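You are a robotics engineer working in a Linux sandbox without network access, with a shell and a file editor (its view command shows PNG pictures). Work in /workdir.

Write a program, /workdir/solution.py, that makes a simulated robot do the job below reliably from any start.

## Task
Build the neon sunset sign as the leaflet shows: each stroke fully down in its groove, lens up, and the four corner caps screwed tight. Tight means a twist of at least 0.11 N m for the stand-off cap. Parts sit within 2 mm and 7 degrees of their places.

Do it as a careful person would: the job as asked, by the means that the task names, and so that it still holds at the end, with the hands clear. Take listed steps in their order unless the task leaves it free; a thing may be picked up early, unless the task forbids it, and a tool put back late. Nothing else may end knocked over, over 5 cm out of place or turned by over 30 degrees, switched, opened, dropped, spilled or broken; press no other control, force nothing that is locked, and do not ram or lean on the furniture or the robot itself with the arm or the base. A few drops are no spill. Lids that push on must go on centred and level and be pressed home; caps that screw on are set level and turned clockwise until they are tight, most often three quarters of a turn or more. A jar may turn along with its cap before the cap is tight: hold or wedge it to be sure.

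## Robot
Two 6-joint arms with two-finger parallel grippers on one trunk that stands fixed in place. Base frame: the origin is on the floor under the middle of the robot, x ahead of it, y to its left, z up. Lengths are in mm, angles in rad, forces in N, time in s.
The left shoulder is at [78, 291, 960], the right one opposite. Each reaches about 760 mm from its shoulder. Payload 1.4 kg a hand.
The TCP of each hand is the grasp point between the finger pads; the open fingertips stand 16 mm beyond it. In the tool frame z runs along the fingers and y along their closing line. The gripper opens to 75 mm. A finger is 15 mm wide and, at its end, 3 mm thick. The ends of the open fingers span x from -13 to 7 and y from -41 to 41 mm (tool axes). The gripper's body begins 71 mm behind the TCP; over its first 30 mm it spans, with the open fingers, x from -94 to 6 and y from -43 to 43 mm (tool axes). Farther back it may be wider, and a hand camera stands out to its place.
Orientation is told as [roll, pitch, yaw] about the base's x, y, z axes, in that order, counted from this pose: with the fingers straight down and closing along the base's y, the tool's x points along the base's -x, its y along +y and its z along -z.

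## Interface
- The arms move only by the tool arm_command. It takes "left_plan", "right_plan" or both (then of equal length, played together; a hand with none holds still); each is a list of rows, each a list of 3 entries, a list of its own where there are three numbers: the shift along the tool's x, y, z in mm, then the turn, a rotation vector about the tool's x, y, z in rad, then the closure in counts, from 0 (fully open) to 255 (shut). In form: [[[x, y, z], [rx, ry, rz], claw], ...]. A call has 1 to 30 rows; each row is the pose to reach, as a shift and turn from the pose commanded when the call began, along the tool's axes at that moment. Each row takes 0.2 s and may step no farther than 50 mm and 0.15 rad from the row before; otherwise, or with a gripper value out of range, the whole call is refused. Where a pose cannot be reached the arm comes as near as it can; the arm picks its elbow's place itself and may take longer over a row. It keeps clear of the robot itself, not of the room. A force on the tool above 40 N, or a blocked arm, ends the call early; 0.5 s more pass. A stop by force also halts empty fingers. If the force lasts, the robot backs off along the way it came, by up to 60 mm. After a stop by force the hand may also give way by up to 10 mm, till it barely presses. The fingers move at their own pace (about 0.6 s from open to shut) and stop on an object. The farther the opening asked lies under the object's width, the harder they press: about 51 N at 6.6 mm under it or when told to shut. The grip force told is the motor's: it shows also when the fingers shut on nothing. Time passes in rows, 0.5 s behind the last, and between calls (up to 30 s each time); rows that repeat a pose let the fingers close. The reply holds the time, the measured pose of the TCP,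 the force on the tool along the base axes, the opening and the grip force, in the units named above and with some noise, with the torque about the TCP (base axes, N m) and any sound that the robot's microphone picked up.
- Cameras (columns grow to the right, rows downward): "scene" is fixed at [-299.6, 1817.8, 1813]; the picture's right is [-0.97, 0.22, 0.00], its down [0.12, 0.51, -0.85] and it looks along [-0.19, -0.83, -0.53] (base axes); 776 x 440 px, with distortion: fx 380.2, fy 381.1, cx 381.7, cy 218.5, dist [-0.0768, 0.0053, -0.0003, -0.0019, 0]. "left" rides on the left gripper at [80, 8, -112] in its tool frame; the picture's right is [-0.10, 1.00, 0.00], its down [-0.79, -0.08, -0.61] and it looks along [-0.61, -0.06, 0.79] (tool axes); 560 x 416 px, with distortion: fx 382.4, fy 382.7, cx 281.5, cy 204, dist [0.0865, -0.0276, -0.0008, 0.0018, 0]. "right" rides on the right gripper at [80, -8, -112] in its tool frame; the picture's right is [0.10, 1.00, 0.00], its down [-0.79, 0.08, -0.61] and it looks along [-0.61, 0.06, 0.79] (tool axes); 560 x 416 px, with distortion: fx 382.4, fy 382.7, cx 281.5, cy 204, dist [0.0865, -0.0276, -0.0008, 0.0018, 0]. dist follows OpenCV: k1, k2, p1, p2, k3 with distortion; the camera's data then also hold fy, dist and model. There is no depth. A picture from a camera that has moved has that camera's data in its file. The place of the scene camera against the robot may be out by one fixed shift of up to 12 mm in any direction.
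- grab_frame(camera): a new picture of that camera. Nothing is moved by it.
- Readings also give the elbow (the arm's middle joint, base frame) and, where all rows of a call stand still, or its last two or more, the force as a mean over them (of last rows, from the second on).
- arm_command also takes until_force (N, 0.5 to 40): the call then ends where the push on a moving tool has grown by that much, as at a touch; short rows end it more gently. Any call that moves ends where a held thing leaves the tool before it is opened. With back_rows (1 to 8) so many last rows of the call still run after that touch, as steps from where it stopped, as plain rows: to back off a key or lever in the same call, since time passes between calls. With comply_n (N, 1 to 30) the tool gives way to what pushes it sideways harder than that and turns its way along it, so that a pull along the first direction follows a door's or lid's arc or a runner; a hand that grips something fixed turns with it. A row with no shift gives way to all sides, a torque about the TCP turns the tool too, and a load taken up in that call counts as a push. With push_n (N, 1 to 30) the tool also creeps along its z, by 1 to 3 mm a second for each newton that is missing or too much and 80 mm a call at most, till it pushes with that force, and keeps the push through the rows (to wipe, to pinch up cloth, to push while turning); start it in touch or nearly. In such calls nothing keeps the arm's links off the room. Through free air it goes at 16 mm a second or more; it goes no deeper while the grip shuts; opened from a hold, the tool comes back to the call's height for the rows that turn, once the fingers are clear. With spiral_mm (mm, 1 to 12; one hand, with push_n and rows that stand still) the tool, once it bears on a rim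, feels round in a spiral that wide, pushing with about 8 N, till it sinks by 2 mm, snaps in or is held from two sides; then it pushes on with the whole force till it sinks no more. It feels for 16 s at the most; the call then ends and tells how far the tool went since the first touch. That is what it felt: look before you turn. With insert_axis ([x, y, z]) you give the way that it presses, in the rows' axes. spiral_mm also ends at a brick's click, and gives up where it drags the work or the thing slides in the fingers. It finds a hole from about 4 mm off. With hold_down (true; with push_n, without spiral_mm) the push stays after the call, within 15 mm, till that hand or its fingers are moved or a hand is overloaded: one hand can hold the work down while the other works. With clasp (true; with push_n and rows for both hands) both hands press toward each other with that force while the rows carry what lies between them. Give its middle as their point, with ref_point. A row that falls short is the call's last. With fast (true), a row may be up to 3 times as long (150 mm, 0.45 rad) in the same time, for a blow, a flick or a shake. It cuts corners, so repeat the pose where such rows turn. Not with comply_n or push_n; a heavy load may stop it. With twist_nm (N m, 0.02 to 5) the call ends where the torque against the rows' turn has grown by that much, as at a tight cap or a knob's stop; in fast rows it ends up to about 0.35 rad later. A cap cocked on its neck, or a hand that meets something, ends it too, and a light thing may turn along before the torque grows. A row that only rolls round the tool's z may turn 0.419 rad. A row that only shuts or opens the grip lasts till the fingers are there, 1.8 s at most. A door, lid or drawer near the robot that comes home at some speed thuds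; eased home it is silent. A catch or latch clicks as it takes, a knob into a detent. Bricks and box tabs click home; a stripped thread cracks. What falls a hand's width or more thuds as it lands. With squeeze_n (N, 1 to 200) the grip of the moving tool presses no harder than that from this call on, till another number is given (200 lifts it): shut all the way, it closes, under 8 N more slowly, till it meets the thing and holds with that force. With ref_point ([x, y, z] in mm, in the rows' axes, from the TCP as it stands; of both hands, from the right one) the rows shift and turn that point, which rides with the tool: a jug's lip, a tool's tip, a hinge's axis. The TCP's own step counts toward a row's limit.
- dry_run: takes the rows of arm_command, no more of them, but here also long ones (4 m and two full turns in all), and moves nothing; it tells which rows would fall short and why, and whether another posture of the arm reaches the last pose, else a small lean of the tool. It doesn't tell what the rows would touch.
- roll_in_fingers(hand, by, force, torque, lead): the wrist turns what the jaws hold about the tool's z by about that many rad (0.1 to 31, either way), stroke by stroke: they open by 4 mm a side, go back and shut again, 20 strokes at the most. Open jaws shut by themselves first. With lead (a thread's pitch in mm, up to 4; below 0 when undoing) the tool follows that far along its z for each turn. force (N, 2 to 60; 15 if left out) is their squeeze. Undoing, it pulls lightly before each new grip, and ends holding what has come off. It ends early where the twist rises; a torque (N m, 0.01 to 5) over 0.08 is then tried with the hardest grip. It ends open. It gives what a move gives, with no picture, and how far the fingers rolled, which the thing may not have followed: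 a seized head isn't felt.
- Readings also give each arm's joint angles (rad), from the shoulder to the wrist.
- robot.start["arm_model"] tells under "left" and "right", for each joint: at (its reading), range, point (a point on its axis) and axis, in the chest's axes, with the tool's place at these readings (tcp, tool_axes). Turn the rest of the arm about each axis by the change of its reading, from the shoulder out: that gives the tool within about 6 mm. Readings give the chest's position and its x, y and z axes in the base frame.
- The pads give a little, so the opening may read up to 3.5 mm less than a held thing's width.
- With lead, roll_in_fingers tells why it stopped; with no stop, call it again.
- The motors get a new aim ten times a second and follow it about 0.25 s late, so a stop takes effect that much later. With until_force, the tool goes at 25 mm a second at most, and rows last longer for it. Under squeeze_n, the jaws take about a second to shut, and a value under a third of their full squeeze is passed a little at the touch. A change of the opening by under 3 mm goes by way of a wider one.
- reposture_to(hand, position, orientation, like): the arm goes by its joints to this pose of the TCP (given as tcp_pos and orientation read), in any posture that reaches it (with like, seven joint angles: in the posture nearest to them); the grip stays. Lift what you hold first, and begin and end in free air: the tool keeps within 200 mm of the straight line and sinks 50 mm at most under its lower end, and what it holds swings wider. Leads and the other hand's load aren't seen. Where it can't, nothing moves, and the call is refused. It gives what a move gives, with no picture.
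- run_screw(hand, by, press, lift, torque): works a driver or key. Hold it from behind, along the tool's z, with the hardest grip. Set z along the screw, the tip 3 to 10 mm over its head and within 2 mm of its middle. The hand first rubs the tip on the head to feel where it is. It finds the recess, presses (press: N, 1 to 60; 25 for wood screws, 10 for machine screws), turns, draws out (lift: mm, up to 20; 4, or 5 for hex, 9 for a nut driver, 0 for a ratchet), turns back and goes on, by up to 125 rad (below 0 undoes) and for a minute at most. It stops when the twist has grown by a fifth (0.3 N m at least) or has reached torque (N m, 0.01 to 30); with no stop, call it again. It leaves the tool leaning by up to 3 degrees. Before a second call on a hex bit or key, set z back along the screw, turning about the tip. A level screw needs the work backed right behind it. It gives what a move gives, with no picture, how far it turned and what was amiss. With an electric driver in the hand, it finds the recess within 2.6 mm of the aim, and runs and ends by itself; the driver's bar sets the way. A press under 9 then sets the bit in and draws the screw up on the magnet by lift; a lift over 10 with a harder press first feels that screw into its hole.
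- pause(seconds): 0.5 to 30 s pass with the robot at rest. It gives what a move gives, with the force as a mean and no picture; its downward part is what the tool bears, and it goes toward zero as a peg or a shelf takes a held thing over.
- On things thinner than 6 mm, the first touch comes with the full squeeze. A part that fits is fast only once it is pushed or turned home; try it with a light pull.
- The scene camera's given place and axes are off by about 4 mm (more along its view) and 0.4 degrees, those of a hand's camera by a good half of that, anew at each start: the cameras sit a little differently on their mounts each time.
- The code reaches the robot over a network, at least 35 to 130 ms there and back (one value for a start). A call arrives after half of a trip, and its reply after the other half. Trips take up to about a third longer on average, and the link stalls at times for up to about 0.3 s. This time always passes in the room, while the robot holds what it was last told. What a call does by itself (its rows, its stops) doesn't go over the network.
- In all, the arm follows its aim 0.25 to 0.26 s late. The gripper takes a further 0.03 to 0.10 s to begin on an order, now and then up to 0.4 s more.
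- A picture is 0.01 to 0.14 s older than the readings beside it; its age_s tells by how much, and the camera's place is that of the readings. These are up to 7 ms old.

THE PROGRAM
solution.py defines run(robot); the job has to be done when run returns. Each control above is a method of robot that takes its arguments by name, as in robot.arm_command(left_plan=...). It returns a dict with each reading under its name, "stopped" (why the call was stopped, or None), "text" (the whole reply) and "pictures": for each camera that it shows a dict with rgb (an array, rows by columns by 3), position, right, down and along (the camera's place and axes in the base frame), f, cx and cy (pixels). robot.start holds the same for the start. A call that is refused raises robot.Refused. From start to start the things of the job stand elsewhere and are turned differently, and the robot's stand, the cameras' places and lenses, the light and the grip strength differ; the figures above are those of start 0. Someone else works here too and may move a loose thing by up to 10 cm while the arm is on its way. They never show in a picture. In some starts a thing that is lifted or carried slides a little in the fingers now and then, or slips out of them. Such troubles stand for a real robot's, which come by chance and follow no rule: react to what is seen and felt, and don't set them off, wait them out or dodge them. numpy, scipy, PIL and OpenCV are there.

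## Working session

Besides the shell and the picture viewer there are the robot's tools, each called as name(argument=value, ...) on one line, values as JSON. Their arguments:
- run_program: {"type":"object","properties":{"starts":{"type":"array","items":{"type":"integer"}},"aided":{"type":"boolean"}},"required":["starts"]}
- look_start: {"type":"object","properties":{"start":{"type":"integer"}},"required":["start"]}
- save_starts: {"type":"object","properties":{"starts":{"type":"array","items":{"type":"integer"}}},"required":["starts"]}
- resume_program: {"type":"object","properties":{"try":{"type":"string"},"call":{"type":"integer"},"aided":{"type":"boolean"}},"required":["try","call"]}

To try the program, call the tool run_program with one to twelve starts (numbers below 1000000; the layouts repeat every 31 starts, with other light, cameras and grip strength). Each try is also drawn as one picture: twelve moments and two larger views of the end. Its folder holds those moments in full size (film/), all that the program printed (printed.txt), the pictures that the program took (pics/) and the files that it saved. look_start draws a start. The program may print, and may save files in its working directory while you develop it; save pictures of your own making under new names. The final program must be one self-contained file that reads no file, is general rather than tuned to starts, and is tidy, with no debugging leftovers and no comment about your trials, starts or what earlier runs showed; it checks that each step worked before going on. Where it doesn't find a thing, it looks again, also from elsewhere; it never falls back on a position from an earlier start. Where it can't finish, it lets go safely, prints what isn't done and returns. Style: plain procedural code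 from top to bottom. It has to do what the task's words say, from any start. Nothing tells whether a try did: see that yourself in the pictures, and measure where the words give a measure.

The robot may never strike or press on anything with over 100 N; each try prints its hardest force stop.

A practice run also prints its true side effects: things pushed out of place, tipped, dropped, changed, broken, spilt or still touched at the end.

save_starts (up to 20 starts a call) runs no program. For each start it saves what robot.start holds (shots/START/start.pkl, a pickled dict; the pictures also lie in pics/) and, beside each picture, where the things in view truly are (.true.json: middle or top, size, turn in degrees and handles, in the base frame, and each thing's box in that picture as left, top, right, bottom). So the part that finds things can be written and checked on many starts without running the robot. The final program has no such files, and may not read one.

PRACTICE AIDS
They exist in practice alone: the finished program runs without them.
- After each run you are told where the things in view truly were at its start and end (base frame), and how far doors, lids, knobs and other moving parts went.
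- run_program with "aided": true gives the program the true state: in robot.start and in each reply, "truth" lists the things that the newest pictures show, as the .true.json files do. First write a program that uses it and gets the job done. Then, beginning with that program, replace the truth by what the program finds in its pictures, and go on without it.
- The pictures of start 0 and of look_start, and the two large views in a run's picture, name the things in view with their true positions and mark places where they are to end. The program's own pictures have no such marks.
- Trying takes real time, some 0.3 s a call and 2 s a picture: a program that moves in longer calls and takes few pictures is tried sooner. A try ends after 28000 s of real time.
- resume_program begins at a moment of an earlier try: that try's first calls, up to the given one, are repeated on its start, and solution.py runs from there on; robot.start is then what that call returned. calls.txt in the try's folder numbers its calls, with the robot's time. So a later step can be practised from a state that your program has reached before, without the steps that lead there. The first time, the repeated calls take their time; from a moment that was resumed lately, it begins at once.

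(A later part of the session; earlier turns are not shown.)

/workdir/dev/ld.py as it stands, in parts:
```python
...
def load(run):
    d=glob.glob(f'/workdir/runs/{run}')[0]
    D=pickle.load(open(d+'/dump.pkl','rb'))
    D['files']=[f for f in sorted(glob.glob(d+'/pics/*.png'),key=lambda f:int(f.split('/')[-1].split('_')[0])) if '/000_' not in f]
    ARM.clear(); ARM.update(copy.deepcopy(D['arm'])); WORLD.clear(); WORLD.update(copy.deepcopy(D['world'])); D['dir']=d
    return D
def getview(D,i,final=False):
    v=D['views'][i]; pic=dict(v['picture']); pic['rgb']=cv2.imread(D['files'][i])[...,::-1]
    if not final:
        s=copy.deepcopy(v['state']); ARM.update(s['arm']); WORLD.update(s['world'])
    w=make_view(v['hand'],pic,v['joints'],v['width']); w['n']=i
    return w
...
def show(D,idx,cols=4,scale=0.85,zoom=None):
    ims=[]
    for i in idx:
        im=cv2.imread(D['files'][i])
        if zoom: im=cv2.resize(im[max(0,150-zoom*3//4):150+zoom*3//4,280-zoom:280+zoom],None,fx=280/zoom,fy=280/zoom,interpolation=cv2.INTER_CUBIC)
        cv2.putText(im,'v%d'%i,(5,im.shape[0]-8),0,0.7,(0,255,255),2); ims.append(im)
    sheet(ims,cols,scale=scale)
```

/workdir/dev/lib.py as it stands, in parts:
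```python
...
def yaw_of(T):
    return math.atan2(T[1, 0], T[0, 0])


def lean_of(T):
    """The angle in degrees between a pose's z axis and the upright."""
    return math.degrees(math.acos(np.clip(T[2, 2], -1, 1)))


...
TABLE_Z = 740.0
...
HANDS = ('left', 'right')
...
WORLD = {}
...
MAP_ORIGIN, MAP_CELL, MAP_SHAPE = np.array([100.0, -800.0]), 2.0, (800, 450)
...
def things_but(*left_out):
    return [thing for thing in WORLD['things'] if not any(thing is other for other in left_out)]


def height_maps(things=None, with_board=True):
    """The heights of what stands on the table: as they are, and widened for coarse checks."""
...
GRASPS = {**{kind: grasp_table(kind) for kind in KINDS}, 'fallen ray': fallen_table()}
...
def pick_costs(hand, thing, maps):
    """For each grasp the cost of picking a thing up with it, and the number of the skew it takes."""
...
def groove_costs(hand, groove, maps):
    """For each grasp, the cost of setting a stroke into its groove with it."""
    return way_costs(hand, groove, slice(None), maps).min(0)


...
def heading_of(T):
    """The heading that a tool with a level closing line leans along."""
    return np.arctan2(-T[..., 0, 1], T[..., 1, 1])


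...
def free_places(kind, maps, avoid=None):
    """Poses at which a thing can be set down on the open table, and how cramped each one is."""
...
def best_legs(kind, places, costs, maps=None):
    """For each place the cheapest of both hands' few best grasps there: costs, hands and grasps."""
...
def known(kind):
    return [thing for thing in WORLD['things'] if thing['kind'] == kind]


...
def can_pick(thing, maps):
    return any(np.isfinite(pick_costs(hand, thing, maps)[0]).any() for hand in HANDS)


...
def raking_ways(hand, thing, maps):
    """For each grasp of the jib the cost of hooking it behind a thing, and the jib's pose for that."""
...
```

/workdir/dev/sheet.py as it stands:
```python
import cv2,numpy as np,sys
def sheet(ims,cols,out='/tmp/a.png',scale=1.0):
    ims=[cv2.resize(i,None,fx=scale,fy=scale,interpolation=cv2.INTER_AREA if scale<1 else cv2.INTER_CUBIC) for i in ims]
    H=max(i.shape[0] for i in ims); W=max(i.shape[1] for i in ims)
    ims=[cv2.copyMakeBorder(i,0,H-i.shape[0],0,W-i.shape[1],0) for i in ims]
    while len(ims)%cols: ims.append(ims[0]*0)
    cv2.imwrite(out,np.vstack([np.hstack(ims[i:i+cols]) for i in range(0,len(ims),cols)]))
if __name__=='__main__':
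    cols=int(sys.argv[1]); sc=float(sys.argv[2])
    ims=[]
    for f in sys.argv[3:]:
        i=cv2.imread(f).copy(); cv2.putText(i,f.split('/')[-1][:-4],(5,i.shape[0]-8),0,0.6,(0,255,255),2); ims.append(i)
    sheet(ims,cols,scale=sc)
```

```bash
cd /workdir/dev; python ins.py '025_start43' | cut -c1-330; grep -n "ARRANGE\|PULL\|AWAY\|RAKE\|PLAN.*None" ../runs/025_start43/log.txt | cut -c1-200
```

```text
== 025_start43
 AWAY@v34 AWAY@v36 AWAY@v37 AWAY@v41 AWAY@v45 AWAY@v49 AWAY@v53 AWAY@v57 PULL@v61 PULL@v63 PULL@v65
 325 0 sun: P W(-92,-1,p9,r14,c1.06) t-5.9 F-5.8 off1.52 off1.21
 368 1 ray: P STAND@v79 P W(180,1,p9,r14,c0.66) t-5.1 F-5.7 off0.52
 434 2 ray: P SLID@v88 W(0,1,p9,r14,c0.66) t-4.5 F-2.8 F-3.1 NOT_DOWN@v89 W(0,1,p9,r14,c1.86) t-4.9 F-3.2 F-3.0 off0.44
 492 3 ray: P(stage) P W(0,1,p9,r14,c0.68) t-4.5 F-5.0 off0.44
 553 4 ray: P(stage) P W(0,1,p9,r14,c0.68) t-4.3 F-4.3 off0.17
 623 5 ray: P(None) P RAKE@v112 SEARCH@v114 P(None) P P RAKE@v120 SEARCH@v124 P(None) P RAKE@v129 SEARCH@v133 P(None) P RAKE@v138 STOP(stopped in row 7 (righ)@v138 DROPPED@v138 SEARCH@v138 P(None) P(stage) P P RAKE@v149 SEARCH@v153 P(stage) P W(180,1,p9,r14,c0.67) t-4.4 F-4.3 off0.77
 884 6 hull: P W(52,-1,p9,r14,c1.45) t-3.2 F-3.4 off0.34
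 923 7 mainsail: P(None) FAILED@v169
 931 8 jib: P W(0,-1,p9,r14,c0.53) t-3.1 F-4.5 off0.62
 970 9 long wave: P W(-20,1,p9,r14,c1.28) t-3.6 F-4.3 off0.92
1012 10 long wave: P W(-20,1,p9,r14,c1.23) t-4.4 F-4.5 off0.55
1045 11 long wave: P SEARCH@v185 P W(160,1,p9,r14,c1.22) t-4.4 F-4.8 off0.53
1086 12 short wave: P W(160,1,p9,r14,c1.02) t-2.8 F-3.5 off0.64
1127 13 short wave: P W(160,1,p9,r14,c0.94) t-5.7 F-5.0 off0.09
1167 14 gull: P W(37,-1,p9,r14,c0.47) t-4.0 F-4.2 off0.5
1202 15 gull: P W(143,1,p9,r14,c3.61) t-4.8 F-5.3 off0.56 off0.71 off0.31 off0.19 off0.69 off0.28 off1.11 off0.54 off0.27 off0.56 off0.25 off0.3 off0.53 off0.38 off0.61 off0.5
1270 STUD 2: P t8.9 F4.3 h3.7 TURNING@v223 h0.1 h-0.6 h-0.6
1435 STUD 3: P t9.1 F-0.2 NOT_ON@v236 t9.7 F3.8 h3.9 TURNING@v238 STOP(None)@v239 h3.9 TURNING@v240 STOP(None)@v241 STOP(None)@v241 STOP(None)@v241 STOP(None)@v241 STOP(stopped in row 7 (righ)@v253 h2.8 TURNING@v258 h1.9
1760 STUD 0: P t9.3 F5.3 h3.9 TURNING@v275 h4.7 h1.5 TURNING@v303 STOP(stopped in row 1 (righ)@v309 h2.0 h-0.8 TURNING@v331 h-0.8 h-1.4
2319 STUD 1: P t5.9 F4.3 h3.7 TURNING@v361 h0.1 off1.0 off0.24 off0.03 off0.54 off0.22 off0.84 off0.74 off0.83 off0.62 off0.46 off0.27 off0.53 off0.42 off0.62 off0.3 end 2496
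24:[117 c76 v34] ARRANGE [602.65, -58.78] -91.31 [482.65, 61.22] -91.31
25:[117 c76 v34] AWAY ray [676.24, 151.2] [388.0, 520.0]
38:[143 c90 v36] AWAY ray [675.64, 148.05] [412.0, 472.0]
40:[147 c92 v37] AWAY ray [399.85, 265.45] [388.0, 520.0]
55:[167 c107 v41] AWAY cap [438.35, -108.39] [508.0, -320.0]
68:[187 c121 v45] AWAY gull [493.78, 204.15] [412.0, 352.0]
85:[213 c139 v49] AWAY cap [556.67, 197.13] [388.0, 448.0]
99:[231 c153 v53] AWAY long wave [401.3, 131.15] [508.0, 328.0]
112:[250 c166 v57] AWAY fallen ray [659.84, 141.57] [556.0, 448.0]
125:[268 c179 v61] PULL 0 left [-53.03, 53.03, 0.0] tilt 8
132:[286 c189 v63] PULL 0 left [-52.12, 53.93, 0.0] tilt 8
139:[303 c199 v65] PULL 3 right [-35.23, 0.84, 0.0] tilt 29
341:[623 c388 v109] PLAN ray None
353:[636 c397 v112] RAKE ray [771.59, -133.73] [772.01, -161.67, 743.0] 0.0
361:[655 c407 v115] PLAN ray None
382:[675 c423 v120] RAKE ray [770.51, -133.7] [761.39, -163.66, 743.0] 0.0
396:[706 c443 v126] PLAN ray None
409:[719 c452 v129] RAKE ray [769.19, -131.81] [759.73, -162.8, 743.0] 0.0
422:[750 c471 v135] PLAN ray None
434:[761 c479 v138] RAKE ray [765.4, -126.86] [771.74, -140.99, 742.69] 2.01
441:[774 c488 v140] PLAN ray None
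470:[802 c512 v149] RAKE ray [765.4, -126.86] [771.74, -140.99, 742.69] 2.01
546:[923 c587 v168] PLAN mainsail None
548:[931 c590 v169] ARRANGE [490.58, 59.57] -92.6 [490.58, 59.57] -92.6
785:[1270 c784 v218] ARRANGE [491.22, 58.24] -92.65 [491.22, 58.24] -92.65
```

```bash
cd /workdir/dev; cat src/p7_d_stroke.py src/p3_parts.py | head -400; cat mp.py
```

```text
# ---------------------------------------------------------------- setting a stroke in

# Where the lead comes down, along the groove from its end and across it.
TAPS = [(-3, 0), (-3.5, -2.3), (-3.5, 2.3), (-5.5, 0)]
TAP_FORCE, END_FORCE, WAG = 2.5, 2.8, math.radians(1.5)


def press_in(hand, way, slack):
    """From above its groove, taps a stroke's lead in and then lowers the rest; True if it went down to within slack."""
    held, side = ARM[hand]['held'], way['side']
    mouth, end = raised(WORLD['board'] @ way['seat'] @ way['frame'], GROOVE_DEPTH), way['frame'][:3, 3]

    def lead_place():
        T = inverse(mouth) @ held_pose(hand) @ way['frame']
        return T[:3, 3] - [0, 0, FOOT_HALF_WIDTH * abs(T[2, 1])]

    def step(place, force=(0, 0, 0), share=1.0, yaw=0.0):
        T = led_in(way, place, share, yaw)
        at = T @ inverse(held['grip'])
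        return pushing(hand, at, apply(T, end) if share else apply(at, TIP), mouth[:3, :3] @ force, lag)

    def note(tag):  #DBG
        log('  I', tag, lead_place(), np.degrees(turn_of(inverse(mouth) @ held_pose(hand) @ way['frame'])))  #DBG

    rim = 0.0
    for x, y in TAPS:
        y = side * (y - 6 * way['roll'])
        lag = lag_of(hand) if lead_place()[2] > rim + 2 else lag
        drive(hand, [step((x, y, rim + height)) for height in (5, 4, 3.3, 3)])
        note('near')  #DBG
        lag = lag_of(hand)
        drive(hand, [step((x, y, rim + 3 - 6 * share), (0, 0, -TAP_FORCE * share ** 2)) for share in (0.3, 0.6, 0.85, 1)]
              + [step((x, y + side * share, rim - 4), (0, side * share * TAP_FORCE, -TAP_FORCE))
                 for share in (0, 0.5, 1, 1, 0.3)])
        note('tap')  #DBG
        if lead_place()[2] < rim - 2.6:
            break
        rim = max(rim, lead_place()[2] - 0.5)
        drive(hand, [step((x, y, height)) for height in (rim, rim + 3)])
    else:
        return False
    x, y, floor = lead_place()
    drive(hand, [step((x + share * (0.5 - x), y / 2, floor), (share * END_FORCE, across * side, -1))
                 for share, across in ((0.3, 0.5), (0.7, 1), (1, 0), (1, -1), (1, 0), (1, 1), (1, 0))])
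    note('along')  #DBG
    if lead_place()[0] > 6.3 or lead_place()[2] > floor + 1.7:
        return False
    shares = (0.88, 0.76, 0.65, 0.55, 0.46, 0.38, 0.31, 0.25, 0.2, 0.15, 0.11, 0.07, 0.04, 0.02, 0.01, 0.01)
    drive(hand, [step((0.5, 0, floor), (END_FORCE, 1.2 * math.cos(turn), -1.5 - 2 * (1 - share)), share, WAG * math.sin(turn))
                 for share, turn in zip(shares, np.arange(1, 17) * math.pi / 2)])
    note('level')  #DBG
    if norm(lead_place()[:2]) > 9:
        return False
    for wider in (1, 2):
        turns = np.arange(12) * math.pi / 3
        sizes = np.minimum(1, np.minimum(turns + 0.6, turns[-1] - turns) / 2)
        drive(hand, [step((0, 0, floor), (3 * size * math.cos(turn), 3 * size * math.sin(turn), -2.5 - 0.35 * turn), 0,
                          wider * size * WAG * math.sin(1.5 * turn)) for size, turn in zip(sizes, turns)])
        note('final')  #DBG
        if lead_place()[2] < floor + 1.3:
            break
    return lead_place()[2] < floor + slack and holding(hand)


def seat_offset(view, groove):
    """How far a stroke appears from its seat at the most; None where the view doesn't tell."""
    kind, seat = GROOVES[groove][0], seat_of(groove)
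    if not see_board(view, (WORLD['board'] @ seat)[:3, 3], silhouette(view, kind, WORLD['board'] @ seat, 7)):
        return None
    T, line = WORLD['board'] @ seat, MESHES[kind][:, 5]
    fit = fit_thing(view, kind, T, np.diag(1 / np.square([5, 5, 0.02, 0.001, 0.001, 0.2])), (8, 5, 3, 2), sunk=True)
    offset = norm(apply(fit['pose'], line) - apply(T, line)).max() if fit and fit['share'] > 0.3 else np.inf
    log('  offset', groove, offset, fit and (fit['hits'], round(float(fit['share']), 2)), true_near(T[:3, 3]))  #DBG
    return offset


def is_seated(hand, groove):
    """Looks from up to four sides whether a stroke is down in its groove."""
    offsets = []
    for _, view in zip(range(4), close_views(hand, WORLD['board'] @ seat_of(groove), (90, -90))):
        offset = seat_offset(view, groove)
        offsets += [] if offset is None else [offset]
        if offsets and (offsets[0] < 1.4 or len(offsets) > 1 and max(offsets) < 2.0):
            return True
        if len(offsets) == 3 or len(offsets) == 2 and min(offsets) > 2.5:
            break
    return not offsets or np.median(offsets) < 2.0


def try_groove(hand, groove):
    """Tries the best ways into a groove with the held stroke; True if it is down."""
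    ways, costs = ways_into(groove), way_costs(hand, groove, [ARM[hand]['held']['grasp']], height_maps())[:, 0]
    for slack in (1.3, 2.6):
        way = ways[np.argmin(costs)]
        log('WAY', groove, round(math.degrees(yaw_of(way['frame']))), way['side'], round(math.degrees(way['pitch'])), round(math.degrees(way['roll'])), costs.min())  #DBG
        costs[np.argmin(costs)] += 1.2
        if not hover(hand, lambda: led_in(way, (-3, 0, 12))):
            return False
        log('  joints', ARM[hand]['joints'])  #DBG
        if press_in(hand, way, slack):
            return True
        log('NOT DOWN')  #DBG
        unload(hand)
    return False


def give_back(hand, finish):
    """Sets aside a held thing that wouldn't go in, to be taken afresh and in another way."""
    held, maps = ARM[hand]['held'], height_maps()
    blame(held, hand, held['grasp'])
    set_aside(hand, {other: finish(other, maps) + GRASPS[held['kind']]['cost'] + held['troubles'][other] for other in HANDS})


def note_unseated(groove):
    """Finds a stroke that lies on the board about its groove."""
    log('NOT SEATED', groove)  #DBG
    kind, seat = GROOVES[groove][0], WORLD['board'] @ seat_of(groove)
    WORLD['filled'].discard(groove)
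    if not any(take_in(view, kind) for view in views_of(seat[:3, 3], 220)):
        WORLD['things'].append(new_thing(kind, raised(seat, 3), askew=True))


def build_stroke(groove):
    def finish(hand, maps):
        return groove_costs(hand, groove, maps)

    for _ in range(5):
        hand = fetch(GROOVES[groove][0], finish)
        if hand is None:
            return False
        if try_groove(hand, groove):
            let_go(hand, RELEASE_ROOM)
            if is_seated(hand, groove):
                WORLD['filled'].add(groove)
                return True
            note_unseated(groove)
        elif holding(hand):
            give_back(hand, finish)
    return False


def unseated_grooves():
    """Looks over the whole sign once more; the grooves whose strokes are no longer down."""
    doubtful = set(WORLD['filled'])
    for x, y in ((-95, 40), (-70, -60), (70, -60), (80, 30), (0, 50)):
        for view in views_of(apply(WORLD['board'], (x, y, 0)), 210):
            for groove in sorted(doubtful):
                seat = WORLD['board'] @ seat_of(groove)
                if overlap(view, GROOVES[groove][0], seat)[1] > 0.9 and norm((seat - view['camera'])[:3, 3]) < 270:
                    offset = seat_offset(view, groove)
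                    doubtful -= {groove} if offset is not None and offset < 1.2 else set()
            break
    log('DOUBTFUL', sorted(doubtful))  #DBG
    return [groove for groove in sorted(doubtful) if not is_seated(nearer_hand((WORLD['board'] @ seat_of(groove))[:3, 3]), groove)]

# ---------------------------------------------------------------- colours

COLOUR_OF = {'sun': 'orange', 'ray': 'yellow', 'hull': 'red', 'mainsail': 'white', 'jib': 'pink',
             'long wave': 'blue', 'short wave': 'green', 'gull': 'white', 'cap': 'white', 'fallen ray': 'yellow'}

# Each colour's log ratios of red to green and of green to blue, less those of the table's wood.
HUES = [('wood', 0, 0), ('wood', 0.05, 0.1), ('yellow', 0.02, 0.65), ('yellow', 0.07, 1.3),
        ('orange', 0.45, 0.45), ('orange', 0.62, 0.85), ('red', 0.85, -0.2), ('red', 1.1, -0.08),
        ('pink', 0.45, -0.58), ('pink', 0.62, -0.58), ('blue', -0.62, -0.74), ('blue', -0.82, -0.82),
        ('green', -0.85, 0.06), ('green', -1.08, 0.18), ('white', -0.16, -0.26),
        ('other', -0.27, -0.62), ('other', -1.3, -0.4)]
COLOURS = sorted({name for name, *_ in HUES})


def hue_table():
    a, b = np.meshgrid(np.arange(-100, 101) / 50, np.arange(-100, 101) / 50, indexing='ij')
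    nearest = np.argmin([np.hypot(a - hue_a, b - hue_b) for _, hue_a, hue_b in HUES], 0)
    return np.array([COLOURS.index(name) for name, *_ in HUES], np.uint8)[nearest]


HUE_TABLE = hue_table()


def log_ratios(image):
    logs = np.log(image + 2)
    return logs[..., 0] - logs[..., 1], logs[..., 1] - logs[..., 2]


def learn_wood(hand, rgb):
    """Takes the table's colour, as this hand's camera shows it, from a picture with enough of it."""
    image = cv2.blur(rgb.astype(np.float32), (3, 3))
    a, b = log_ratios(image)
    wood = (image[..., 1] > 70) & (a > 0.05) & (a < 0.35) & (b > 0.2) & (b < 0.55)
    if wood.mean() > 0.2:
        ARM[hand]['wood'] = np.median(image[wood], 0)


def colour_mask(view, colour):
    if 'colours' not in view:
        wood = ARM[view['hand']]['wood']
        a, b = (np.clip(np.rint((ratio - own) * 50), -100, 100).astype(int) + 100
                for ratio, own in zip(log_ratios(view['smooth']), log_ratios(wood)))
        bright = view['smooth'].max(2) > 0.3 * wood.max()
        view['colours'] = np.where(bright, HUE_TABLE[a, b], COLOURS.index('other'))
    return np.uint8(view['colours'] == COLOURS.index(colour))


# ---------------------------------------------------------------- outlines

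def stroke_creases(mesh):
    """Points on a stroke's mesh edges, their directions, and the normals of the faces beside them."""
    around = np.roll(mesh, -1, 1) - mesh
    along = np.diff(mesh, axis=0)
    faces = unit(np.cross(around[:-1], along))
    creases = [np.dstack([mesh[:-1] + along / 2, unit(along), faces, np.roll(faces, 1, 1)]).reshape(-1, 12)]
    for end, outward in ((0, -unit(along[0].mean(0))), (-1, unit(along[-1].mean(0)))):
        for corner, edge, face in zip(mesh[end], around[end], faces[end]):
            count = max(1, round(norm(edge) / 1.6))
            creases += [np.r_[corner + edge * (k + 0.5) / count, unit(edge), face, outward] for k in range(count)]
    return np.vstack(creases).reshape(-1, 4, 3)


def cap_creases():
    """The rim of a cap's bright top, in the form of a stroke's creases."""
    angles = np.linspace(0, 2 * math.pi, 40, endpoint=False)
    out = np.c_[np.cos(angles), np.sin(angles), np.zeros(40)]
    up = np.tile([0, 0, 1.0], (40, 1))
    return np.stack([CAP_TOP_RADIUS * out + CAP_HEIGHT * up, np.cross(up, out),
                     up + 0.01 * out, 0.01 * out - up], 1)


CREASES = {kind: stroke_creases(MESHES[kind]) for kind in [*LINES, 'fallen ray']}
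CREASES['cap'] = cap_creases()
SUNK_CREASES = {kind: stroke_creases(stroke_mesh(kind, SUNK_PROFILE)) for kind in LINES}


def silhouette(view, kind, T, margin=0):
    """The pixels that a thing covers at the pose T."""
    mask = np.zeros(view['free'].shape, np.uint8)
    points = apply(inverse(view['camera']) @ T, MESHES[kind])
    pixels = to_pixels(view, points)
    if points[..., 2].min() > 20 and at_pixels(view['free'], pixels).any():
        for near, far in zip(pixels, pixels[1:]):
            fill_hull(mask, np.vstack([near, far]))
    return cv2.dilate(mask, np.ones((2 * margin + 1,) * 2, np.uint8)) if margin else mask


def measure_thing(view, kind, relative, reach, free, sunk=False):
    """A thing's outline in the picture: its points, pixel normals and how far off they lie."""
    points, directions, one, other = (SUNK_CREASES if sunk else CREASES)[kind].transpose(1, 0, 2)
    sight = inverse(relative)[:3, 3] - points
    pixels = to_pixels(view, apply(relative, points))
    seen = (((one * sight).sum(1) > 0) != ((other * sight).sum(1) > 0)) & at_pixels(free, pixels)
    if seen.sum() < 8:
        return None
    points, pixels, outward = points[seen], pixels[seen], unit(one + other)[seen]
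    tangents = to_pixels(view, apply(relative, points + 0.5 * directions[seen])) - pixels
    normals = unit(tangents[:, ::-1] * [1, -1])
    normals *= np.sign(((to_pixels(view, apply(relative, points + 0.5 * outward)) - pixels) * normals).sum(1))[:, None]
    offsets = np.arange(-reach - 3, reach + 3.01, 0.5)
    places = pixels[:, None] + normals[:, None] * offsets[:, None]
    profile = sample(view['smooth'], places)
    own = sample(colour_mask(view, COLOUR_OF[kind]).astype(np.float32), places)
    change, inside = profile[:, 5:-3] - profile[:, 3:-5], unit(profile[:, :-8])
    # A change of shade counts for less than a change of hue.
    shade = (change * inside).sum(2) * (0.2 if COLOUR_OF[kind] == 'white' else 0.9) ** 0.5
    strength = np.sqrt(np.maximum((change ** 2).sum(2) - shade ** 2, 0))
    if kind == 'cap':
        bluish = profile[..., 2] - 0.4 * profile[..., 0]
        strength = np.maximum(bluish[:, 3:-5] - bluish[:, 5:-3], 0) * (0.1 + own[:, :-8])
    else:
        strength *= cv2.blur(np.clip(own[:, :-8] - own[:, 8:], 0, 1), (3, 1))
    off, strength = peaks(strength, offsets[4:-4], reach)
    found = (strength > 3) & at_pixels(free, pixels + normals * off[:, None])
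    return points[found], normals[found], off[found], seen.sum()


def stiffness_about(T, frame, spread):
    """How firmly the pose T is believed in, from its spread along and about another frame's axes."""
    relative = inverse(frame) @ T
    carry = np.zeros((6, 6))
    carry[:3, :3] = carry[3:, 3:] = relative[:3, :3]
    carry[:3, 3:] = np.cross(np.eye(3), relative[:3, 3]) @ relative[:3, :3]
    return carry.T @ np.diag(1 / np.square(spread)) @ carry


LYING_FLAT = np.diag(1 / np.square([30, 30, 0.05, 0.002, 0.002, 1.0]))


def fit_thing(view, kind, T, stiffness=LYING_FLAT, reaches=(6, 4, 3, 2), free=None, sunk=False):
    """Refines a thing's pose by its outline; None where it isn't seen."""
    free = view['free'] if free is None else free
    relative, moved = inverse(view['camera']) @ T, np.zeros(6)
    for reach in reaches:
        edges = measure_thing(view, kind, relative, reach, free, sunk)
        if edges is None or len(edges[0]) < 8:
            return None
        points, normals, off, tried = edges
        jacobian = edge_jacobian(view, relative, points, normals)
        step, information = robust_step(jacobian, -off, reach / 3, stiffness, stiffness @ moved)
        relative, moved = relative @ pose(step[:3], step[3:]), moved + step
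    misses = np.minimum(np.abs(jacobian @ step - off), 1.5)
    hits = int((misses < 1.0).sum())
    return {'kind': kind, 'pose': view['camera'] @ relative, 'hits': hits, 'share': hits / tried,
            'miss': (misses.sum() + 1.5 * (tried - len(misses))) / tried}


def overlap(view, kind, T, free=None):
    """How well a thing's silhouette and the patch of its colour agree, and how much of it is in sight."""
    free = view['free'] if free is None else free
    if kind == 'cap':
        whole = np.zeros(free.shape, np.uint8)
        fill_hull(whole, project(view, apply(T, CREASES['cap'][:, 0])))
    else:
        whole = silhouette(view, kind, T)
    own = colour_mask(view, COLOUR_OF[kind]) & free
    near = own & cv2.dilate(whole, np.ones((13, 13), np.uint8))
    return ((whole & own).sum() / max(((whole & free) | near).sum(), 1), (whole & free).sum() / max(whole.sum(), 1))


def ray_fit(view, kind, T, stiffness=LYING_FLAT, yaws=(0, math.pi)):
    """The best fit of an upright or a fallen ray about the pose T, or None."""
    fits = filter(None, [fit_thing(view, kind, T @ flat_pose(0, aside, 0, yaw), stiffness, (10, 7, 5, 3, 2))
                         for aside in (-5, 0, 5) for yaw in yaws])
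    return min(fits, key=lambda fit: fit['miss'], default=None)


# ---------------------------------------------------------------- finding loose things

CELL = 1.5


def flat_guesses(view, kind, middle, level):
    """The likeliest upright poses of a stroke whose colour shows round this place."""
    run = np.arange(-66, 67) * CELL
    x, y = np.meshgrid(middle[0] + run, middle[1] + run)
    pixels = project(view, np.dstack([x, y, np.full_like(x, level + 8)]))
    votes = at_pixels(view['free'], pixels) * (2.0 * at_pixels(colour_mask(view, COLOUR_OF[kind]), pixels) - 1)
    eye = view['camera'][:3, 3]
    parallax = (middle[:2] - eye[:2]) / (eye[2] - level - 8)
    half = min(52, int((norm(MESHES[kind][..., :2]).max() + 8 * norm(parallax)) / CELL) + 3)
    guesses = []
    for yaw in np.radians(np.arange(0, 180 if kind in REVERSIBLE else 360, 8)):
        line = apply(pose(turn=(0, 0, yaw)), MESHES[kind][:, 5])[:, :2]
        template = np.zeros((2 * half + 1,) * 2, np.float32)
        cv2.polylines(template, [np.int32(((line + parallax * z) / CELL + half) * 8) for z in (-6, -2, 1, 4)],
                      False, 1, 4, shift=3)
        _, score, _, (col, row) = cv2.minMaxLoc(cv2.matchTemplate(np.float32(votes), template, cv2.TM_CCORR))
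        guesses.append((score / template.sum(), score, x[0, col + half], y[row + half, 0], yaw))
    guesses.sort(key=lambda guess: -guess[1])
    best = guesses[:1] + [guess for guess in guesses if abs(wrap(guess[4] - guesses[0][4])) > 0.3][:1]
    return [flat_pose(x, y, level, yaw) for share, _, x, y, yaw in best if share > 0.2]


def patches(view, colour, level):
    """The middles and lengths, on a level, of the patches of a colour that are of a part's size."""
    mask = cv2.morphologyEx(colour_mask(view, colour) & view['free'], cv2.MORPH_OPEN, np.ones((3, 3), np.uint8))
    count, labels, stats, _ = cv2.connectedComponentsWithStats(mask)
    found = []
    for label in np.nonzero(stats[1:, cv2.CC_STAT_AREA] >= 30)[0] + 1:
        points = on_level(view, np.argwhere(labels == label)[::3, ::-1], level + 8)
        middle, length = points.mean(0), np.ptp(points, axis=0).max()
        sight = middle - view['camera'][:3, 3]
        if 8 < length < 150 and norm(sight) < 600 and norm(sight[:2]) < -1.7 * sight[2]:
            found.append((middle, length))
    return found


def find_things(view, kinds, level=TABLE_Z, where=lambda place: True):
    """The things of these kinds that stand upright on a level in this view."""
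    found = []
    for colour in sorted({COLOUR_OF[kind] for kind in kinds}):
        for middle, length in patches(view, colour, level):
            fits = []
            for kind in kinds:
                if COLOUR_OF[kind] != colour or not where(middle) or kind == 'cap' and length > 40:
                    continue
                if kind == 'cap':
                    top = on_level(view, project(view, middle), level + CAP_HEIGHT)[0]
                    fits.append(fit_thing(view, kind, flat_pose(top[0], top[1], level, 0)))
                elif kind == 'fallen ray':
                    fits += [ray_fit(view, kind, guess) for guess in flat_guesses(view, 'ray', middle, level)]
                else:
                    fits += [fit_thing(view, kind, guess) for guess in flat_guesses(view, kind, middle, level)]
            fits = [fit for fit in fits if fit and where(fit['pose'][:3, 3] + [0, 0, 8])]
            for fit in fits:
                fit['match'], fit['sight'] = overlap(view, fit['kind'], fit['pose'])
                fit['score'] = fit['match'] * fit['share'] * fit['sight'] ** 0.3
            best = max(fits, key=lambda fit: fit['score'], default=None)
            if best and best['score'] > 0.25:
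                found.append(best)
    return found
from ld import *
import sys
def mapim(D):
    W=D['world']; im=np.zeros(MAP_SHAPE+(3,),np.uint8); im[W['table']>0]=(90,130,160); im[W['unseen']>0]=(0,0,200); f=W['fixtures']>TABLE_Z; im[f]=np.clip((W['fixtures'][f]-700)*1.0,0,255)[:,None]*[1,0.6,0.2]
    im[board_footprint(W['board'])>0]=(60,30,30)
    st=next((v['state']['world'] for v in D['views'] if v['state']['world']['things']),W)
    for t in st['things']:
        h=np.zeros(MAP_SHAPE,np.float32); draw_thing(h,t['kind'],t['pose']); im[h>0]=(0,255,0)
    return np.ascontiguousarray(im[80:750].transpose(1,0,2))
if __name__=='__main__':
    D=load('021_start14')
    ims=[cv2.imread(D['files'][i]) for i in (0,1,2,7,16)]+[cv2.resize(mapim(D),(560,416))]
    sheet(ims,3,scale=0.9)
```

```bash
cd /workdir/dev; sed -n '341,480p;546,549p' ../runs/025_start43/log.txt | grep -v "shown\|TEXT" | grep -n "RAKE\|settle\|refit ray\|take_in\|STOP\|DROP\|PLAN\|grip" | cut -c1-200 | head -80; cat > t.py <<'E'
from ld import *
D=load('025_start43')
show(D,[112,113,114,120,121,122,149,150,151],cols=3,scale=0.9)
E
python t.py
```

```text
1:[623 c388 v109] PLAN ray None
2:[623 c388 v109] PLAN jib ('right', 3.5, [436.0, -281.0, 740.0], 'tilt', 50, 'skew', 0, '')
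4:[631 c391 v110]   settle [-3.3, 0.85, -23.06] [-0.11, -0.21, -1.26]
5:[632 c392 v110]   settle [0.26, -1.36, -0.39] [-0.05, -0.3, -0.32]
7:[632 c393 v111]   settle [0.27, -0.12, -15.16] [-0.13, -0.38, -0.15]
8:[634 c394 v111]   settle [-0.29, -0.11, -1.26] [-0.13, 0.14, 0.08]
9:[635 c395 v111]   settle [0.35, 0.09, 0.56] [-0.1, 0.05, 0.05]
11:[636 c397 v112]   grip ([-0.0, -0.2, -0.0], 0.45, 0.97) ([-0.4, -0.2, -0.0], 0.54, 0.86)
12:[636 c397 v112] RAKE ray [771.59, -133.73] [772.01, -161.67, 743.0] 0.0
13:[640 c399 v113]   grip ([-0.0, -0.2, 0.0], 0.57, 0.83) ([-0.1, -0.2, 0.1], 0.57, 0.84)
14:[644 c401 v114]   grip ([-0.1, -0.2, -0.0], 0.39, 1.03) ([-0.3, -0.1, -0.0], 0.52, 0.96)
17:[655 c407 v115]   take_in ray [('ray', [771.0, -134.0, 740.0], 0.93)]
18:[655 c407 v115] PLAN ray None
19:[655 c407 v115] PLAN jib ('right', 3.1, [459.0, -247.0, 740.0], 'tilt', 50, 'skew', 0, '')
21:[662 c409 v116]   settle [0.47, 6.53, -25.72] [0.3, 0.07, 0.32]
22:[663 c410 v116]   settle [-0.82, 1.04, -0.78] [0.0, 0.03, 0.43]
24:[663 c411 v117] PLAN jib ('right', 3.1, [460.0, -234.0, 740.0], 'tilt', 50, 'skew', 0, '')
26:[665 c413 v118]   settle [-1.35, -5.87, -25.79] [0.3, 0.1, -0.84]
27:[667 c414 v118]   settle [-0.28, -4.35, -1.3] [0.0, 0.22, -0.17]
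28:[668 c415 v118]   settle [0.56, 1.76, 1.93] [-0.1, -0.18, 0.15]
30:[668 c416 v119]   settle [-0.11, 3.69, -13.01] [-0.04, -0.17, 0.39]
31:[670 c417 v119]   settle [-2.14, 2.7, -2.2] [0.08, 0.18, 0.15]
32:[671 c418 v119]   settle [0.81, -0.24, 1.26] [0.0, -0.08, -0.21]
33:[672 c419 v119]   settle [2.01, -0.32, 1.69] [-0.04, -0.21, -0.22]
34:[673 c420 v119]   settle [2.32, -0.42, 1.61] [-0.08, -0.32, -0.18]
35:[674 c421 v119]   settle [0.14, -0.36, 0.36] [0.02, -0.05, -0.28]
37:[675 c423 v120]   grip ([0.1, 0.2, 0.0], 0.33, 1.13) ([0.4, 0.2, -0.0], 0.34, 1.07)
38:[675 c423 v120] RAKE ray [770.51, -133.7] [761.39, -163.66, 743.0] 0.0
39:[680 c425 v121]   grip ([0.3, 0.1, 0.0], 0.38, 1.15) ([0.8, 0.1, -0.1], 0.49, 0.87)
40:[680 c425 v121]   refit ray [0.42, -1.13, -0.22] -0.31 48 0.96 0.36
41:[680 c425 v121]   settle [-1.06, -0.62, -31.42] [0.01, 0.25, -0.09]
42:[682 c426 v121]   settle [3.21, -0.75, 3.89] [0.23, -0.33, -0.13]
43:[683 c427 v121]   settle [-0.13, 1.65, 3.34] [-0.09, -0.54, 0.3]
44:[684 c428 v121]   settle [0.59, 0.75, 4.19] [-0.06, -0.66, 0.23]
45:[694 c435 v124]   grip ([0.2, 0.2, -0.0], 0.23, 1.17) ([0.6, 0.2, -0.2], 0.43, 0.97)
48:[703 c441 v125]   take_in ray []
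49:[706 c443 v126]   take_in ray [('ray', [769.0, -132.0, 740.0], 0.93)]
50:[706 c443 v126] PLAN ray None
51:[706 c443 v126] PLAN jib ('right', 3.6, [460.0, -248.0, 740.0], 'tilt', 50, 'skew', 0, '')
53:[712 c445 v127]   settle [-1.89, -2.85, -26.65] [0.22, 0.04, 0.4]
54:[714 c446 v127]   settle [3.07, -1.78, 0.97] [0.02, 0.0, -0.2]
55:[715 c447 v127]   settle [-2.9, -0.58, 0.03] [0.03, 0.09, -0.0]
57:[715 c448 v128]   settle [-3.0, 1.01, -14.62] [0.05, 0.08, -0.04]
58:[717 c449 v128]   settle [-0.76, 2.09, -1.07] [0.03, 0.07, 0.26]
59:[718 c450 v128]   settle [0.65, 0.67, 1.14] [-0.01, -0.06, 0.14]
61:[719 c452 v129]   grip ([0.0, 0.2, -0.0], 0.24, 1.21) ([0.5, 0.2, -0.2], 0.3, 1.17)
62:[719 c452 v129] RAKE ray [769.19, -131.81] [759.73, -162.8, 743.0] 0.0
63:[724 c454 v130]   grip ([0.2, 0.2, -0.0], 0.41, 1.1) ([0.1, 0.1, -0.3], 0.48, 0.94)
64:[724 c454 v130]   refit ray [4.49, 2.69, -0.54] 0.67 36 0.72 0.6
65:[724 c454 v130]   settle [5.19, 2.76, -20.61] [0.19, -0.45, -0.29]
66:[726 c455 v130]   settle [-1.65, 0.23, -3.68] [-0.05, 0.31, 0.15]
67:[727 c456 v130]   settle [-0.45, 0.36, -0.93] [0.01, 0.13, 0.12]
68:[737 c463 v133]   grip ([0.2, 0.2, -0.0], 0.33, 1.15) ([0.5, 0.2, -0.2], 0.48, 0.97)
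71:[747 c469 v134]   take_in ray []
72:[750 c471 v135]   take_in ray [('ray', [765.0, -127.0, 740.0], 0.88)]
73:[750 c471 v135] PLAN ray None
74:[750 c471 v135] PLAN jib ('right', 3.4, [458.0, -247.0, 740.0], 'tilt', 50, 'skew', 0, '')
76:[756 c473 v136]   settle [-0.84, -2.33, -26.5] [0.3, -0.28, 0.58]
77:[757 c474 v136]   settle [0.31, -0.64, 1.43] [0.06, 0.07, -0.05]
79:[757 c475 v137]   settle [0.21, -2.1, -12.52] [0.08, 0.04, -0.54]
80:[759 c476 v137]   settle [0.84, -0.14, -1.24] [0.05, -0.08, -0.55]
81:[760 c477 v137]   settle [-1.63, 0.59, -0.13] [-0.19, 0.49, -0.4]
83:[761 c479 v138]   grip ([-0.0, -0.0, -0.0], 0.39, 1.07) ([-0.3, -0.0, 0.1], 0.41, 1.01)
84:[761 c479 v138] RAKE ray [765.4, -126.86] [771.74, -140.99, 742.69] 2.01
85:[763 c480 v138] STOPPED stopped in row 7 (right hand): the held thing left the tool; the commanded pose is now the measured one
86:[763 c480 v138] DROPPED jib [545.67, -274.55, 755.0] 0.1
88:[771 c486 v139]   take_in jib []
89:[774 c488 v140]   take_in jib [('jib', [446.0, -284.0, 740.0], 0.91)]
90:[774 c488 v140] PLAN ray None
91:[774 c488 v140] PLAN jib ('right', 3.8, [446.0, -284.0, 740.0], 'tilt', 8, 'skew', 0, [460.0, -248.0])
93:[780 c490 v141]   settle [-0.37, 3.77, -27.85] [0.15, 0.12, 0.72]
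94:[781 c491 v141]   settle [0.58, -0.94, 0.37] [0.18, -0.15, 0.05]
96:[781 c492 v142]   settle [0.73, -1.51, -14.32] [0.24, -0.1, -0.21]
97:[783 c493 v142]   settle [-0.36, -0.74, 0.36] [-0.11, 0.45, -0.12]
99:[784 c495 v143]   grip ([0.3, 0.2, 0.0], 0.73, 0.61) ([1.1, 0.1, 0.2], 0.89, 0.38)
100:[785 c497 v144]   grip ([0.3, 0.1, 0.0], 0.75, 0.63) ([1.3, 0.0, 0.1], 0.83, 0.37)
102:[792 c501 v144] PLAN jib ('right', 3.4, [457.0, -248.0, 740.0], 'tilt', 50, 'skew', 0, '')
104:[794 c503 v145]   settle [0.65, 2.17, -26.4] [0.51, 0.26, 0.1]
105:[796 c504 v145]   settle [-0.57, -1.17, -0.87] [0.1, 0.31, -0.06]
107:[796 c505 v146] PLAN jib ('right', 3.4, [458.0, -240.0, 740.0], 'tilt', 50, 'skew', 0, '')
```

View /tmp/a.png

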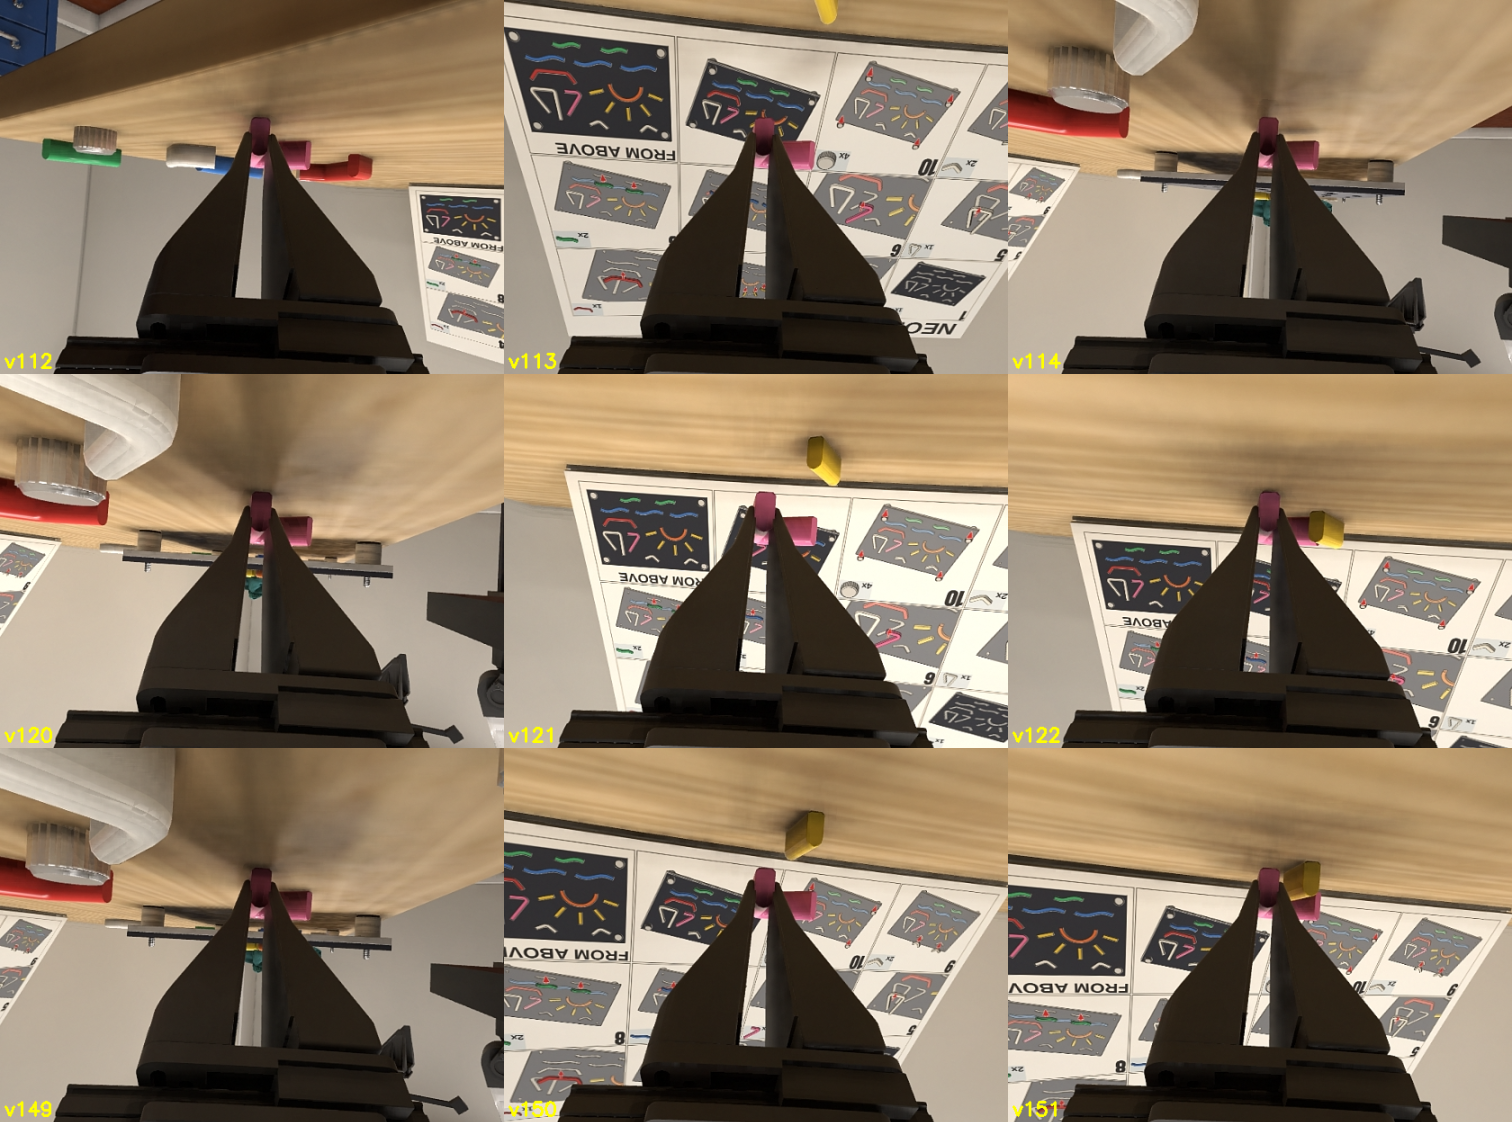

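```bash
cd /workdir/dev; cat > t.py <<'E'
from ld import *
D=load('025_start43')
v=getview(D,168)
th=known('mainsail')[0]; print(th['pose'][:3,3], math.degrees(yaw_of(th['pose'])), WORLD['board'][:3,3])
maps=height_maps()
for hand in HANDS:
    c,s=pick_costs(hand,th,maps); print(hand,c.min(),np.isfinite(c).sum(), s[c.argmin()])
    c,s=pick_costs(hand,th,height_maps([th])); print(' alone',hand,c.min(),np.isfinite(c).sum())
    c,s=pick_costs(hand,th,height_maps([th],False)); print(' noboard',hand,c.min(),np.isfinite(c).sum())
    print(' rake',raking_ways(hand,th,maps)[0].min(), raking_ways(hand,th,height_maps([th]))[0].min(), raking_ways(hand,th,height_maps([th],False))[0].min())
    print(' groove',groove_costs(hand,7,maps).min())
print(can_pick(th,maps))
print([(t['kind'],t['pose'][:2,3].round().tolist()) for t in WORLD['things']])
import mp
im=np.zeros(MAP_SHAPE+(3,),np.uint8); W=WORLD; im[W['table']>0]=(90,130,160); f=maps[0]>TABLE_Z; im[f]=np.clip((maps[0][f]-680)*1.5,0,255)[:,None]*[1,0.6,0.2]
cv2.imwrite('/tmp/a.png',cv2.resize(np.ascontiguousarray(im[150:700,40:400].transpose(1,0,2)),None,fx=1.6,fy=1.6))
E
python t.py
```

```text
[779.8446465 209.4721477 740.       ] 36.41958585036824 [489.67621656  62.00536533 770.66275499]
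left 7.506309158562511 3 3
 alone left 7.506309158562511 3
 noboard left 7.480553506880643 5
 rake inf inf 5.13075040135769
 groove 1.70843012443039
right inf 0 0
 alone right inf 0
 noboard right inf 0
 rake inf inf inf
 groove 1.852579696115795
True
[('short wave', [434.0, -470.0]), ('short wave', [666.0, 348.0]), ('cap', [397.0, -380.0]), ('cap', [633.0, -371.0]), ('long wave', [492.0, 278.0]), ('gull', [461.0, -373.0]), ('long wave', [530.0, -390.0]), ('mainsail', [780.0, 209.0]), ('cap', [506.0, -320.0]), ('gull', [411.0, 353.0]), ('cap', [387.0, 447.0]), ('long wave', [507.0, 327.0]), ('jib', [459.0, -247.0])]
```

View /tmp/a.png

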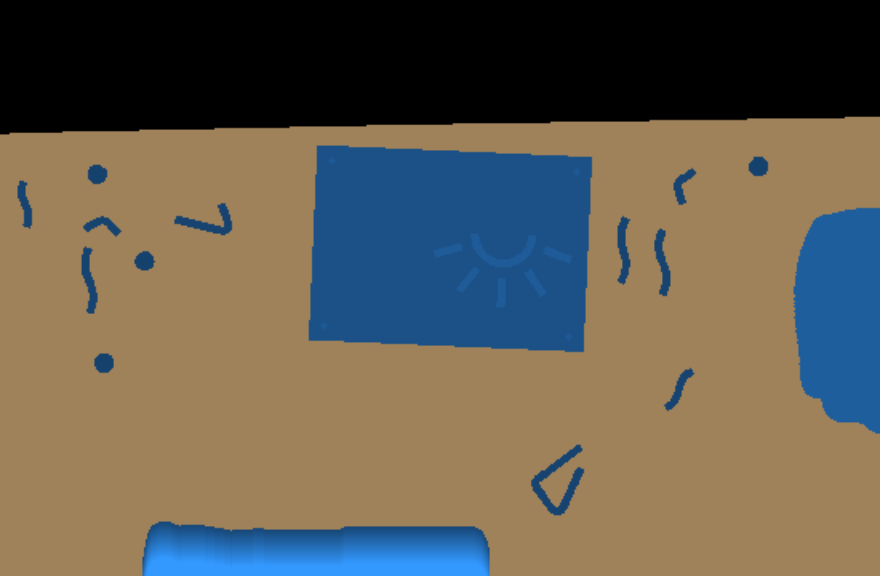

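```bash
cd /workdir/dev; cat > t.py <<'E'
from ld import *
import time
D=load('025_start43')
v=getview(D,168)
thing=known('mainsail')[0]; kind='mainsail'
maps=height_maps()
first={h:pick_costs(h,thing,maps)[0] for h in HANDS}
second={h:groove_costs(h,7,maps)+GRASPS[kind]['cost'] for h in HANDS}
print([(g,round(180-lean_of(GRASPS[kind]['pose'][g])),GRASPS[kind]['place'][g].round()) for g in np.nonzero(np.isfinite(first['left']))[0]])
maps=height_maps(things_but(thing))
t=time.time()
places,cramped=free_places(kind,maps); print(len(places),time.time()-t)
a=best_legs(kind,places,first)[0]; b=best_legs(kind,places,second)[0]; print(np.isfinite(a).sum(),np.isfinite(b).sum(),np.isfinite(a+b).sum(),time.time()-t)
a2=best_legs(kind,places,first,maps)[0]; b2=best_legs(kind,places,second,maps)[0]; print(np.isfinite(a2).sum(),np.isfinite(b2).sum(),np.isfinite(a2+b2).sum(),time.time()-t)
print(np.unique(places[:,:2,3],axis=0).min(0),np.unique(places[:,:2,3],axis=0).max(0))
for h in HANDS: print(h,[(int(g),round(float(second[h][g]),1),round(180-lean_of(GRASPS[kind]['pose'][g])),round(math.degrees(heading_of(GRASPS[kind]['pose'][g])))) for g in np.argsort(second[h])[:12]])
E
python t.py
```

```text
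[(np.int64(11), 46, array([-24.,  30.,   0.])), (np.int64(12), 50, array([-24.,  30.,   0.])), (np.int64(38), 50, array([-24.,  24.,   0.]))]
1661 0.09719586372375488
147 299 4 0.22121405601501465
14 299 0 0.4226994514465332
[ 388. -320.] [796. 400.]
left [(229, 2.3, 29, 90), (203, 2.5, 29, 90), (255, 2.6, 29, 90), (177, 3.0, 29, 90), (152, 3.0, 35, 90), (126, 3.1, 35, 90), (178, 3.1, 35, 90), (100, 3.1, 35, 90), (204, 3.2, 35, 90), (230, 3.4, 35, 90), (256, 3.7, 35, 90), (151, 3.7, 29, 90)]
right [(450, 2.6, 29, 119), (424, 2.8, 29, 119), (555, 3.0, 35, 119), (529, 3.1, 35, 119), (581, 3.1, 35, 119), (476, 3.1, 29, 119), (503, 3.1, 35, 119), (398, 3.3, 29, 119), (477, 3.3, 35, 119), (554, 3.5, 29, 119), (528, 3.5, 29, 119), (451, 3.6, 35, 119)]
```

```bash
cd /workdir/dev; python ins.py '025_start57' | cut -c1-400 | head -4;  python ins.py '025_start42' | cut -c1-400 | head -9; grep -n "ARRANGE\|PULL\|AWAY\|RAKE\|PLAN.*None\|GROOVE [01] " ../runs/025_start57/log.txt | cut -c1-200
```

```text
== 025_start57
 AWAY@v35 AWAY@v39 AWAY@v43 AWAY@v44 AWAY@v48 AWAY@v52 PULL@v56 PULL@v58 PULL@v60
 286 0 sun: P(None) AWAY@v62 P(None) P(stage) P RAKE@v73 SEARCH@v77 P(stage) SEARCH@v79 P(stage) P(stage) SEARCH@v83 P(stage) SEARCH@v87 STOP(stopped in row 16 (lef)@v89 P(stage) SEARCH@v92 P(stage) P(stage) SEARCH@v96 P(stage) SEARCH@v100 P(stage) SEARCH@v103 P(stage) SEARCH@v108 STOP(stopped in row 10 (lef)@v108 STOP(stopped in row 1 (left)@v109 P(stage) P(stage) SEARCH@v113 P(stage) P(stage) FA
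 530 1 ray: P W(0,-1,p9,r14,c0.67) t-4.0 F-4.6 off0.4
== 025_start42
 AWAY@v34 AWAY@v38 AWAY@v42 AWAY@v43 AWAY@v47 DROPPED@v50 SEARCH@v50 AWAY@v51 AWAY@v55 AWAY@v59 AWAY@v63 AWAY@v64 PULL@v68 PULL@v70 PULL@v72 PULL@v74
 382 0 sun: P W(-88,1,p9,r14,c1.12) t-4.6 F-5.4 off0.22
 420 1 ray: P W(0,1,p9,r14,c0.63) t-5.3 F-5.5 off0.42
 458 2 ray: P W(0,1,p9,r14,c0.64) t-2.6 t-2.5 t-1.4 t-4.5 F-4.9 off0.51
 503 3 ray: P W(180,1,p9,r14,c0.72) t-1.7 t-2.4 t-4.5 NOT_DOWN@v95 W(0,-1,p9,r14,c0.72) t-1.4 t-5.8 F-6.2 off0.8
 571 4 ray: P W(0,1,p9,r14,c0.68) t-4.5 F-5.0 off0.61
 605 5 ray: P P(stage) P P P SEARCH@v109 SEARCH@v133 FAILED@v158
 798 6 hull: P W(121,1,p9,r14,c0.77) t-3.5 F-4.5 off0.72
25:[119 c78 v35] ARRANGE [545.94, 35.06] -90.84 [440.94, -9.94] -90.84
26:[119 c78 v35] AWAY hull [669.59, -219.82] [484.0, -344.0]
40:[144 c93 v39] AWAY cap [325.98, 41.8] [460.0, 304.0]
53:[165 c107 v43] AWAY cap [323.79, -85.31] [412.0, 496.0]
55:[168 c109 v44] AWAY long wave [355.22, -225.89] [460.0, -392.0]
68:[190 c123 v48] AWAY gull [373.18, -70.67] [508.0, -272.0]
81:[209 c136 v52] AWAY cap [358.93, -136.39] [364.0, -368.0]
95:[226 c150 v56] PULL 1 right [-68.94, -29.54, 0.0] tilt 8
102:[242 c160 v58] PULL 2 left [-69.1, 8.55, 0.0] tilt 29
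112:[266 c174 v60] PULL 1 right [-19.34, 5.29, 0.0] tilt 0
119:[286 c185 v62] GROOVE 0 sun
120:[286 c185 v62] PLAN sun None
121:[286 c185 v62] AWAY ray [612.02, 251.19] [460.0, 232.0]
140:[316 c205 v66] PLAN sun None
169:[356 c232 v73] RAKE sun [794.72, 230.85] [757.02, 219.91, 743.0] 0.0
271:[530 c341 v119] GROOVE 1 ray
798:[1317 c807 v243] ARRANGE [450.0, -5.01] -87.72 [450.0, -5.01] -87.72
```

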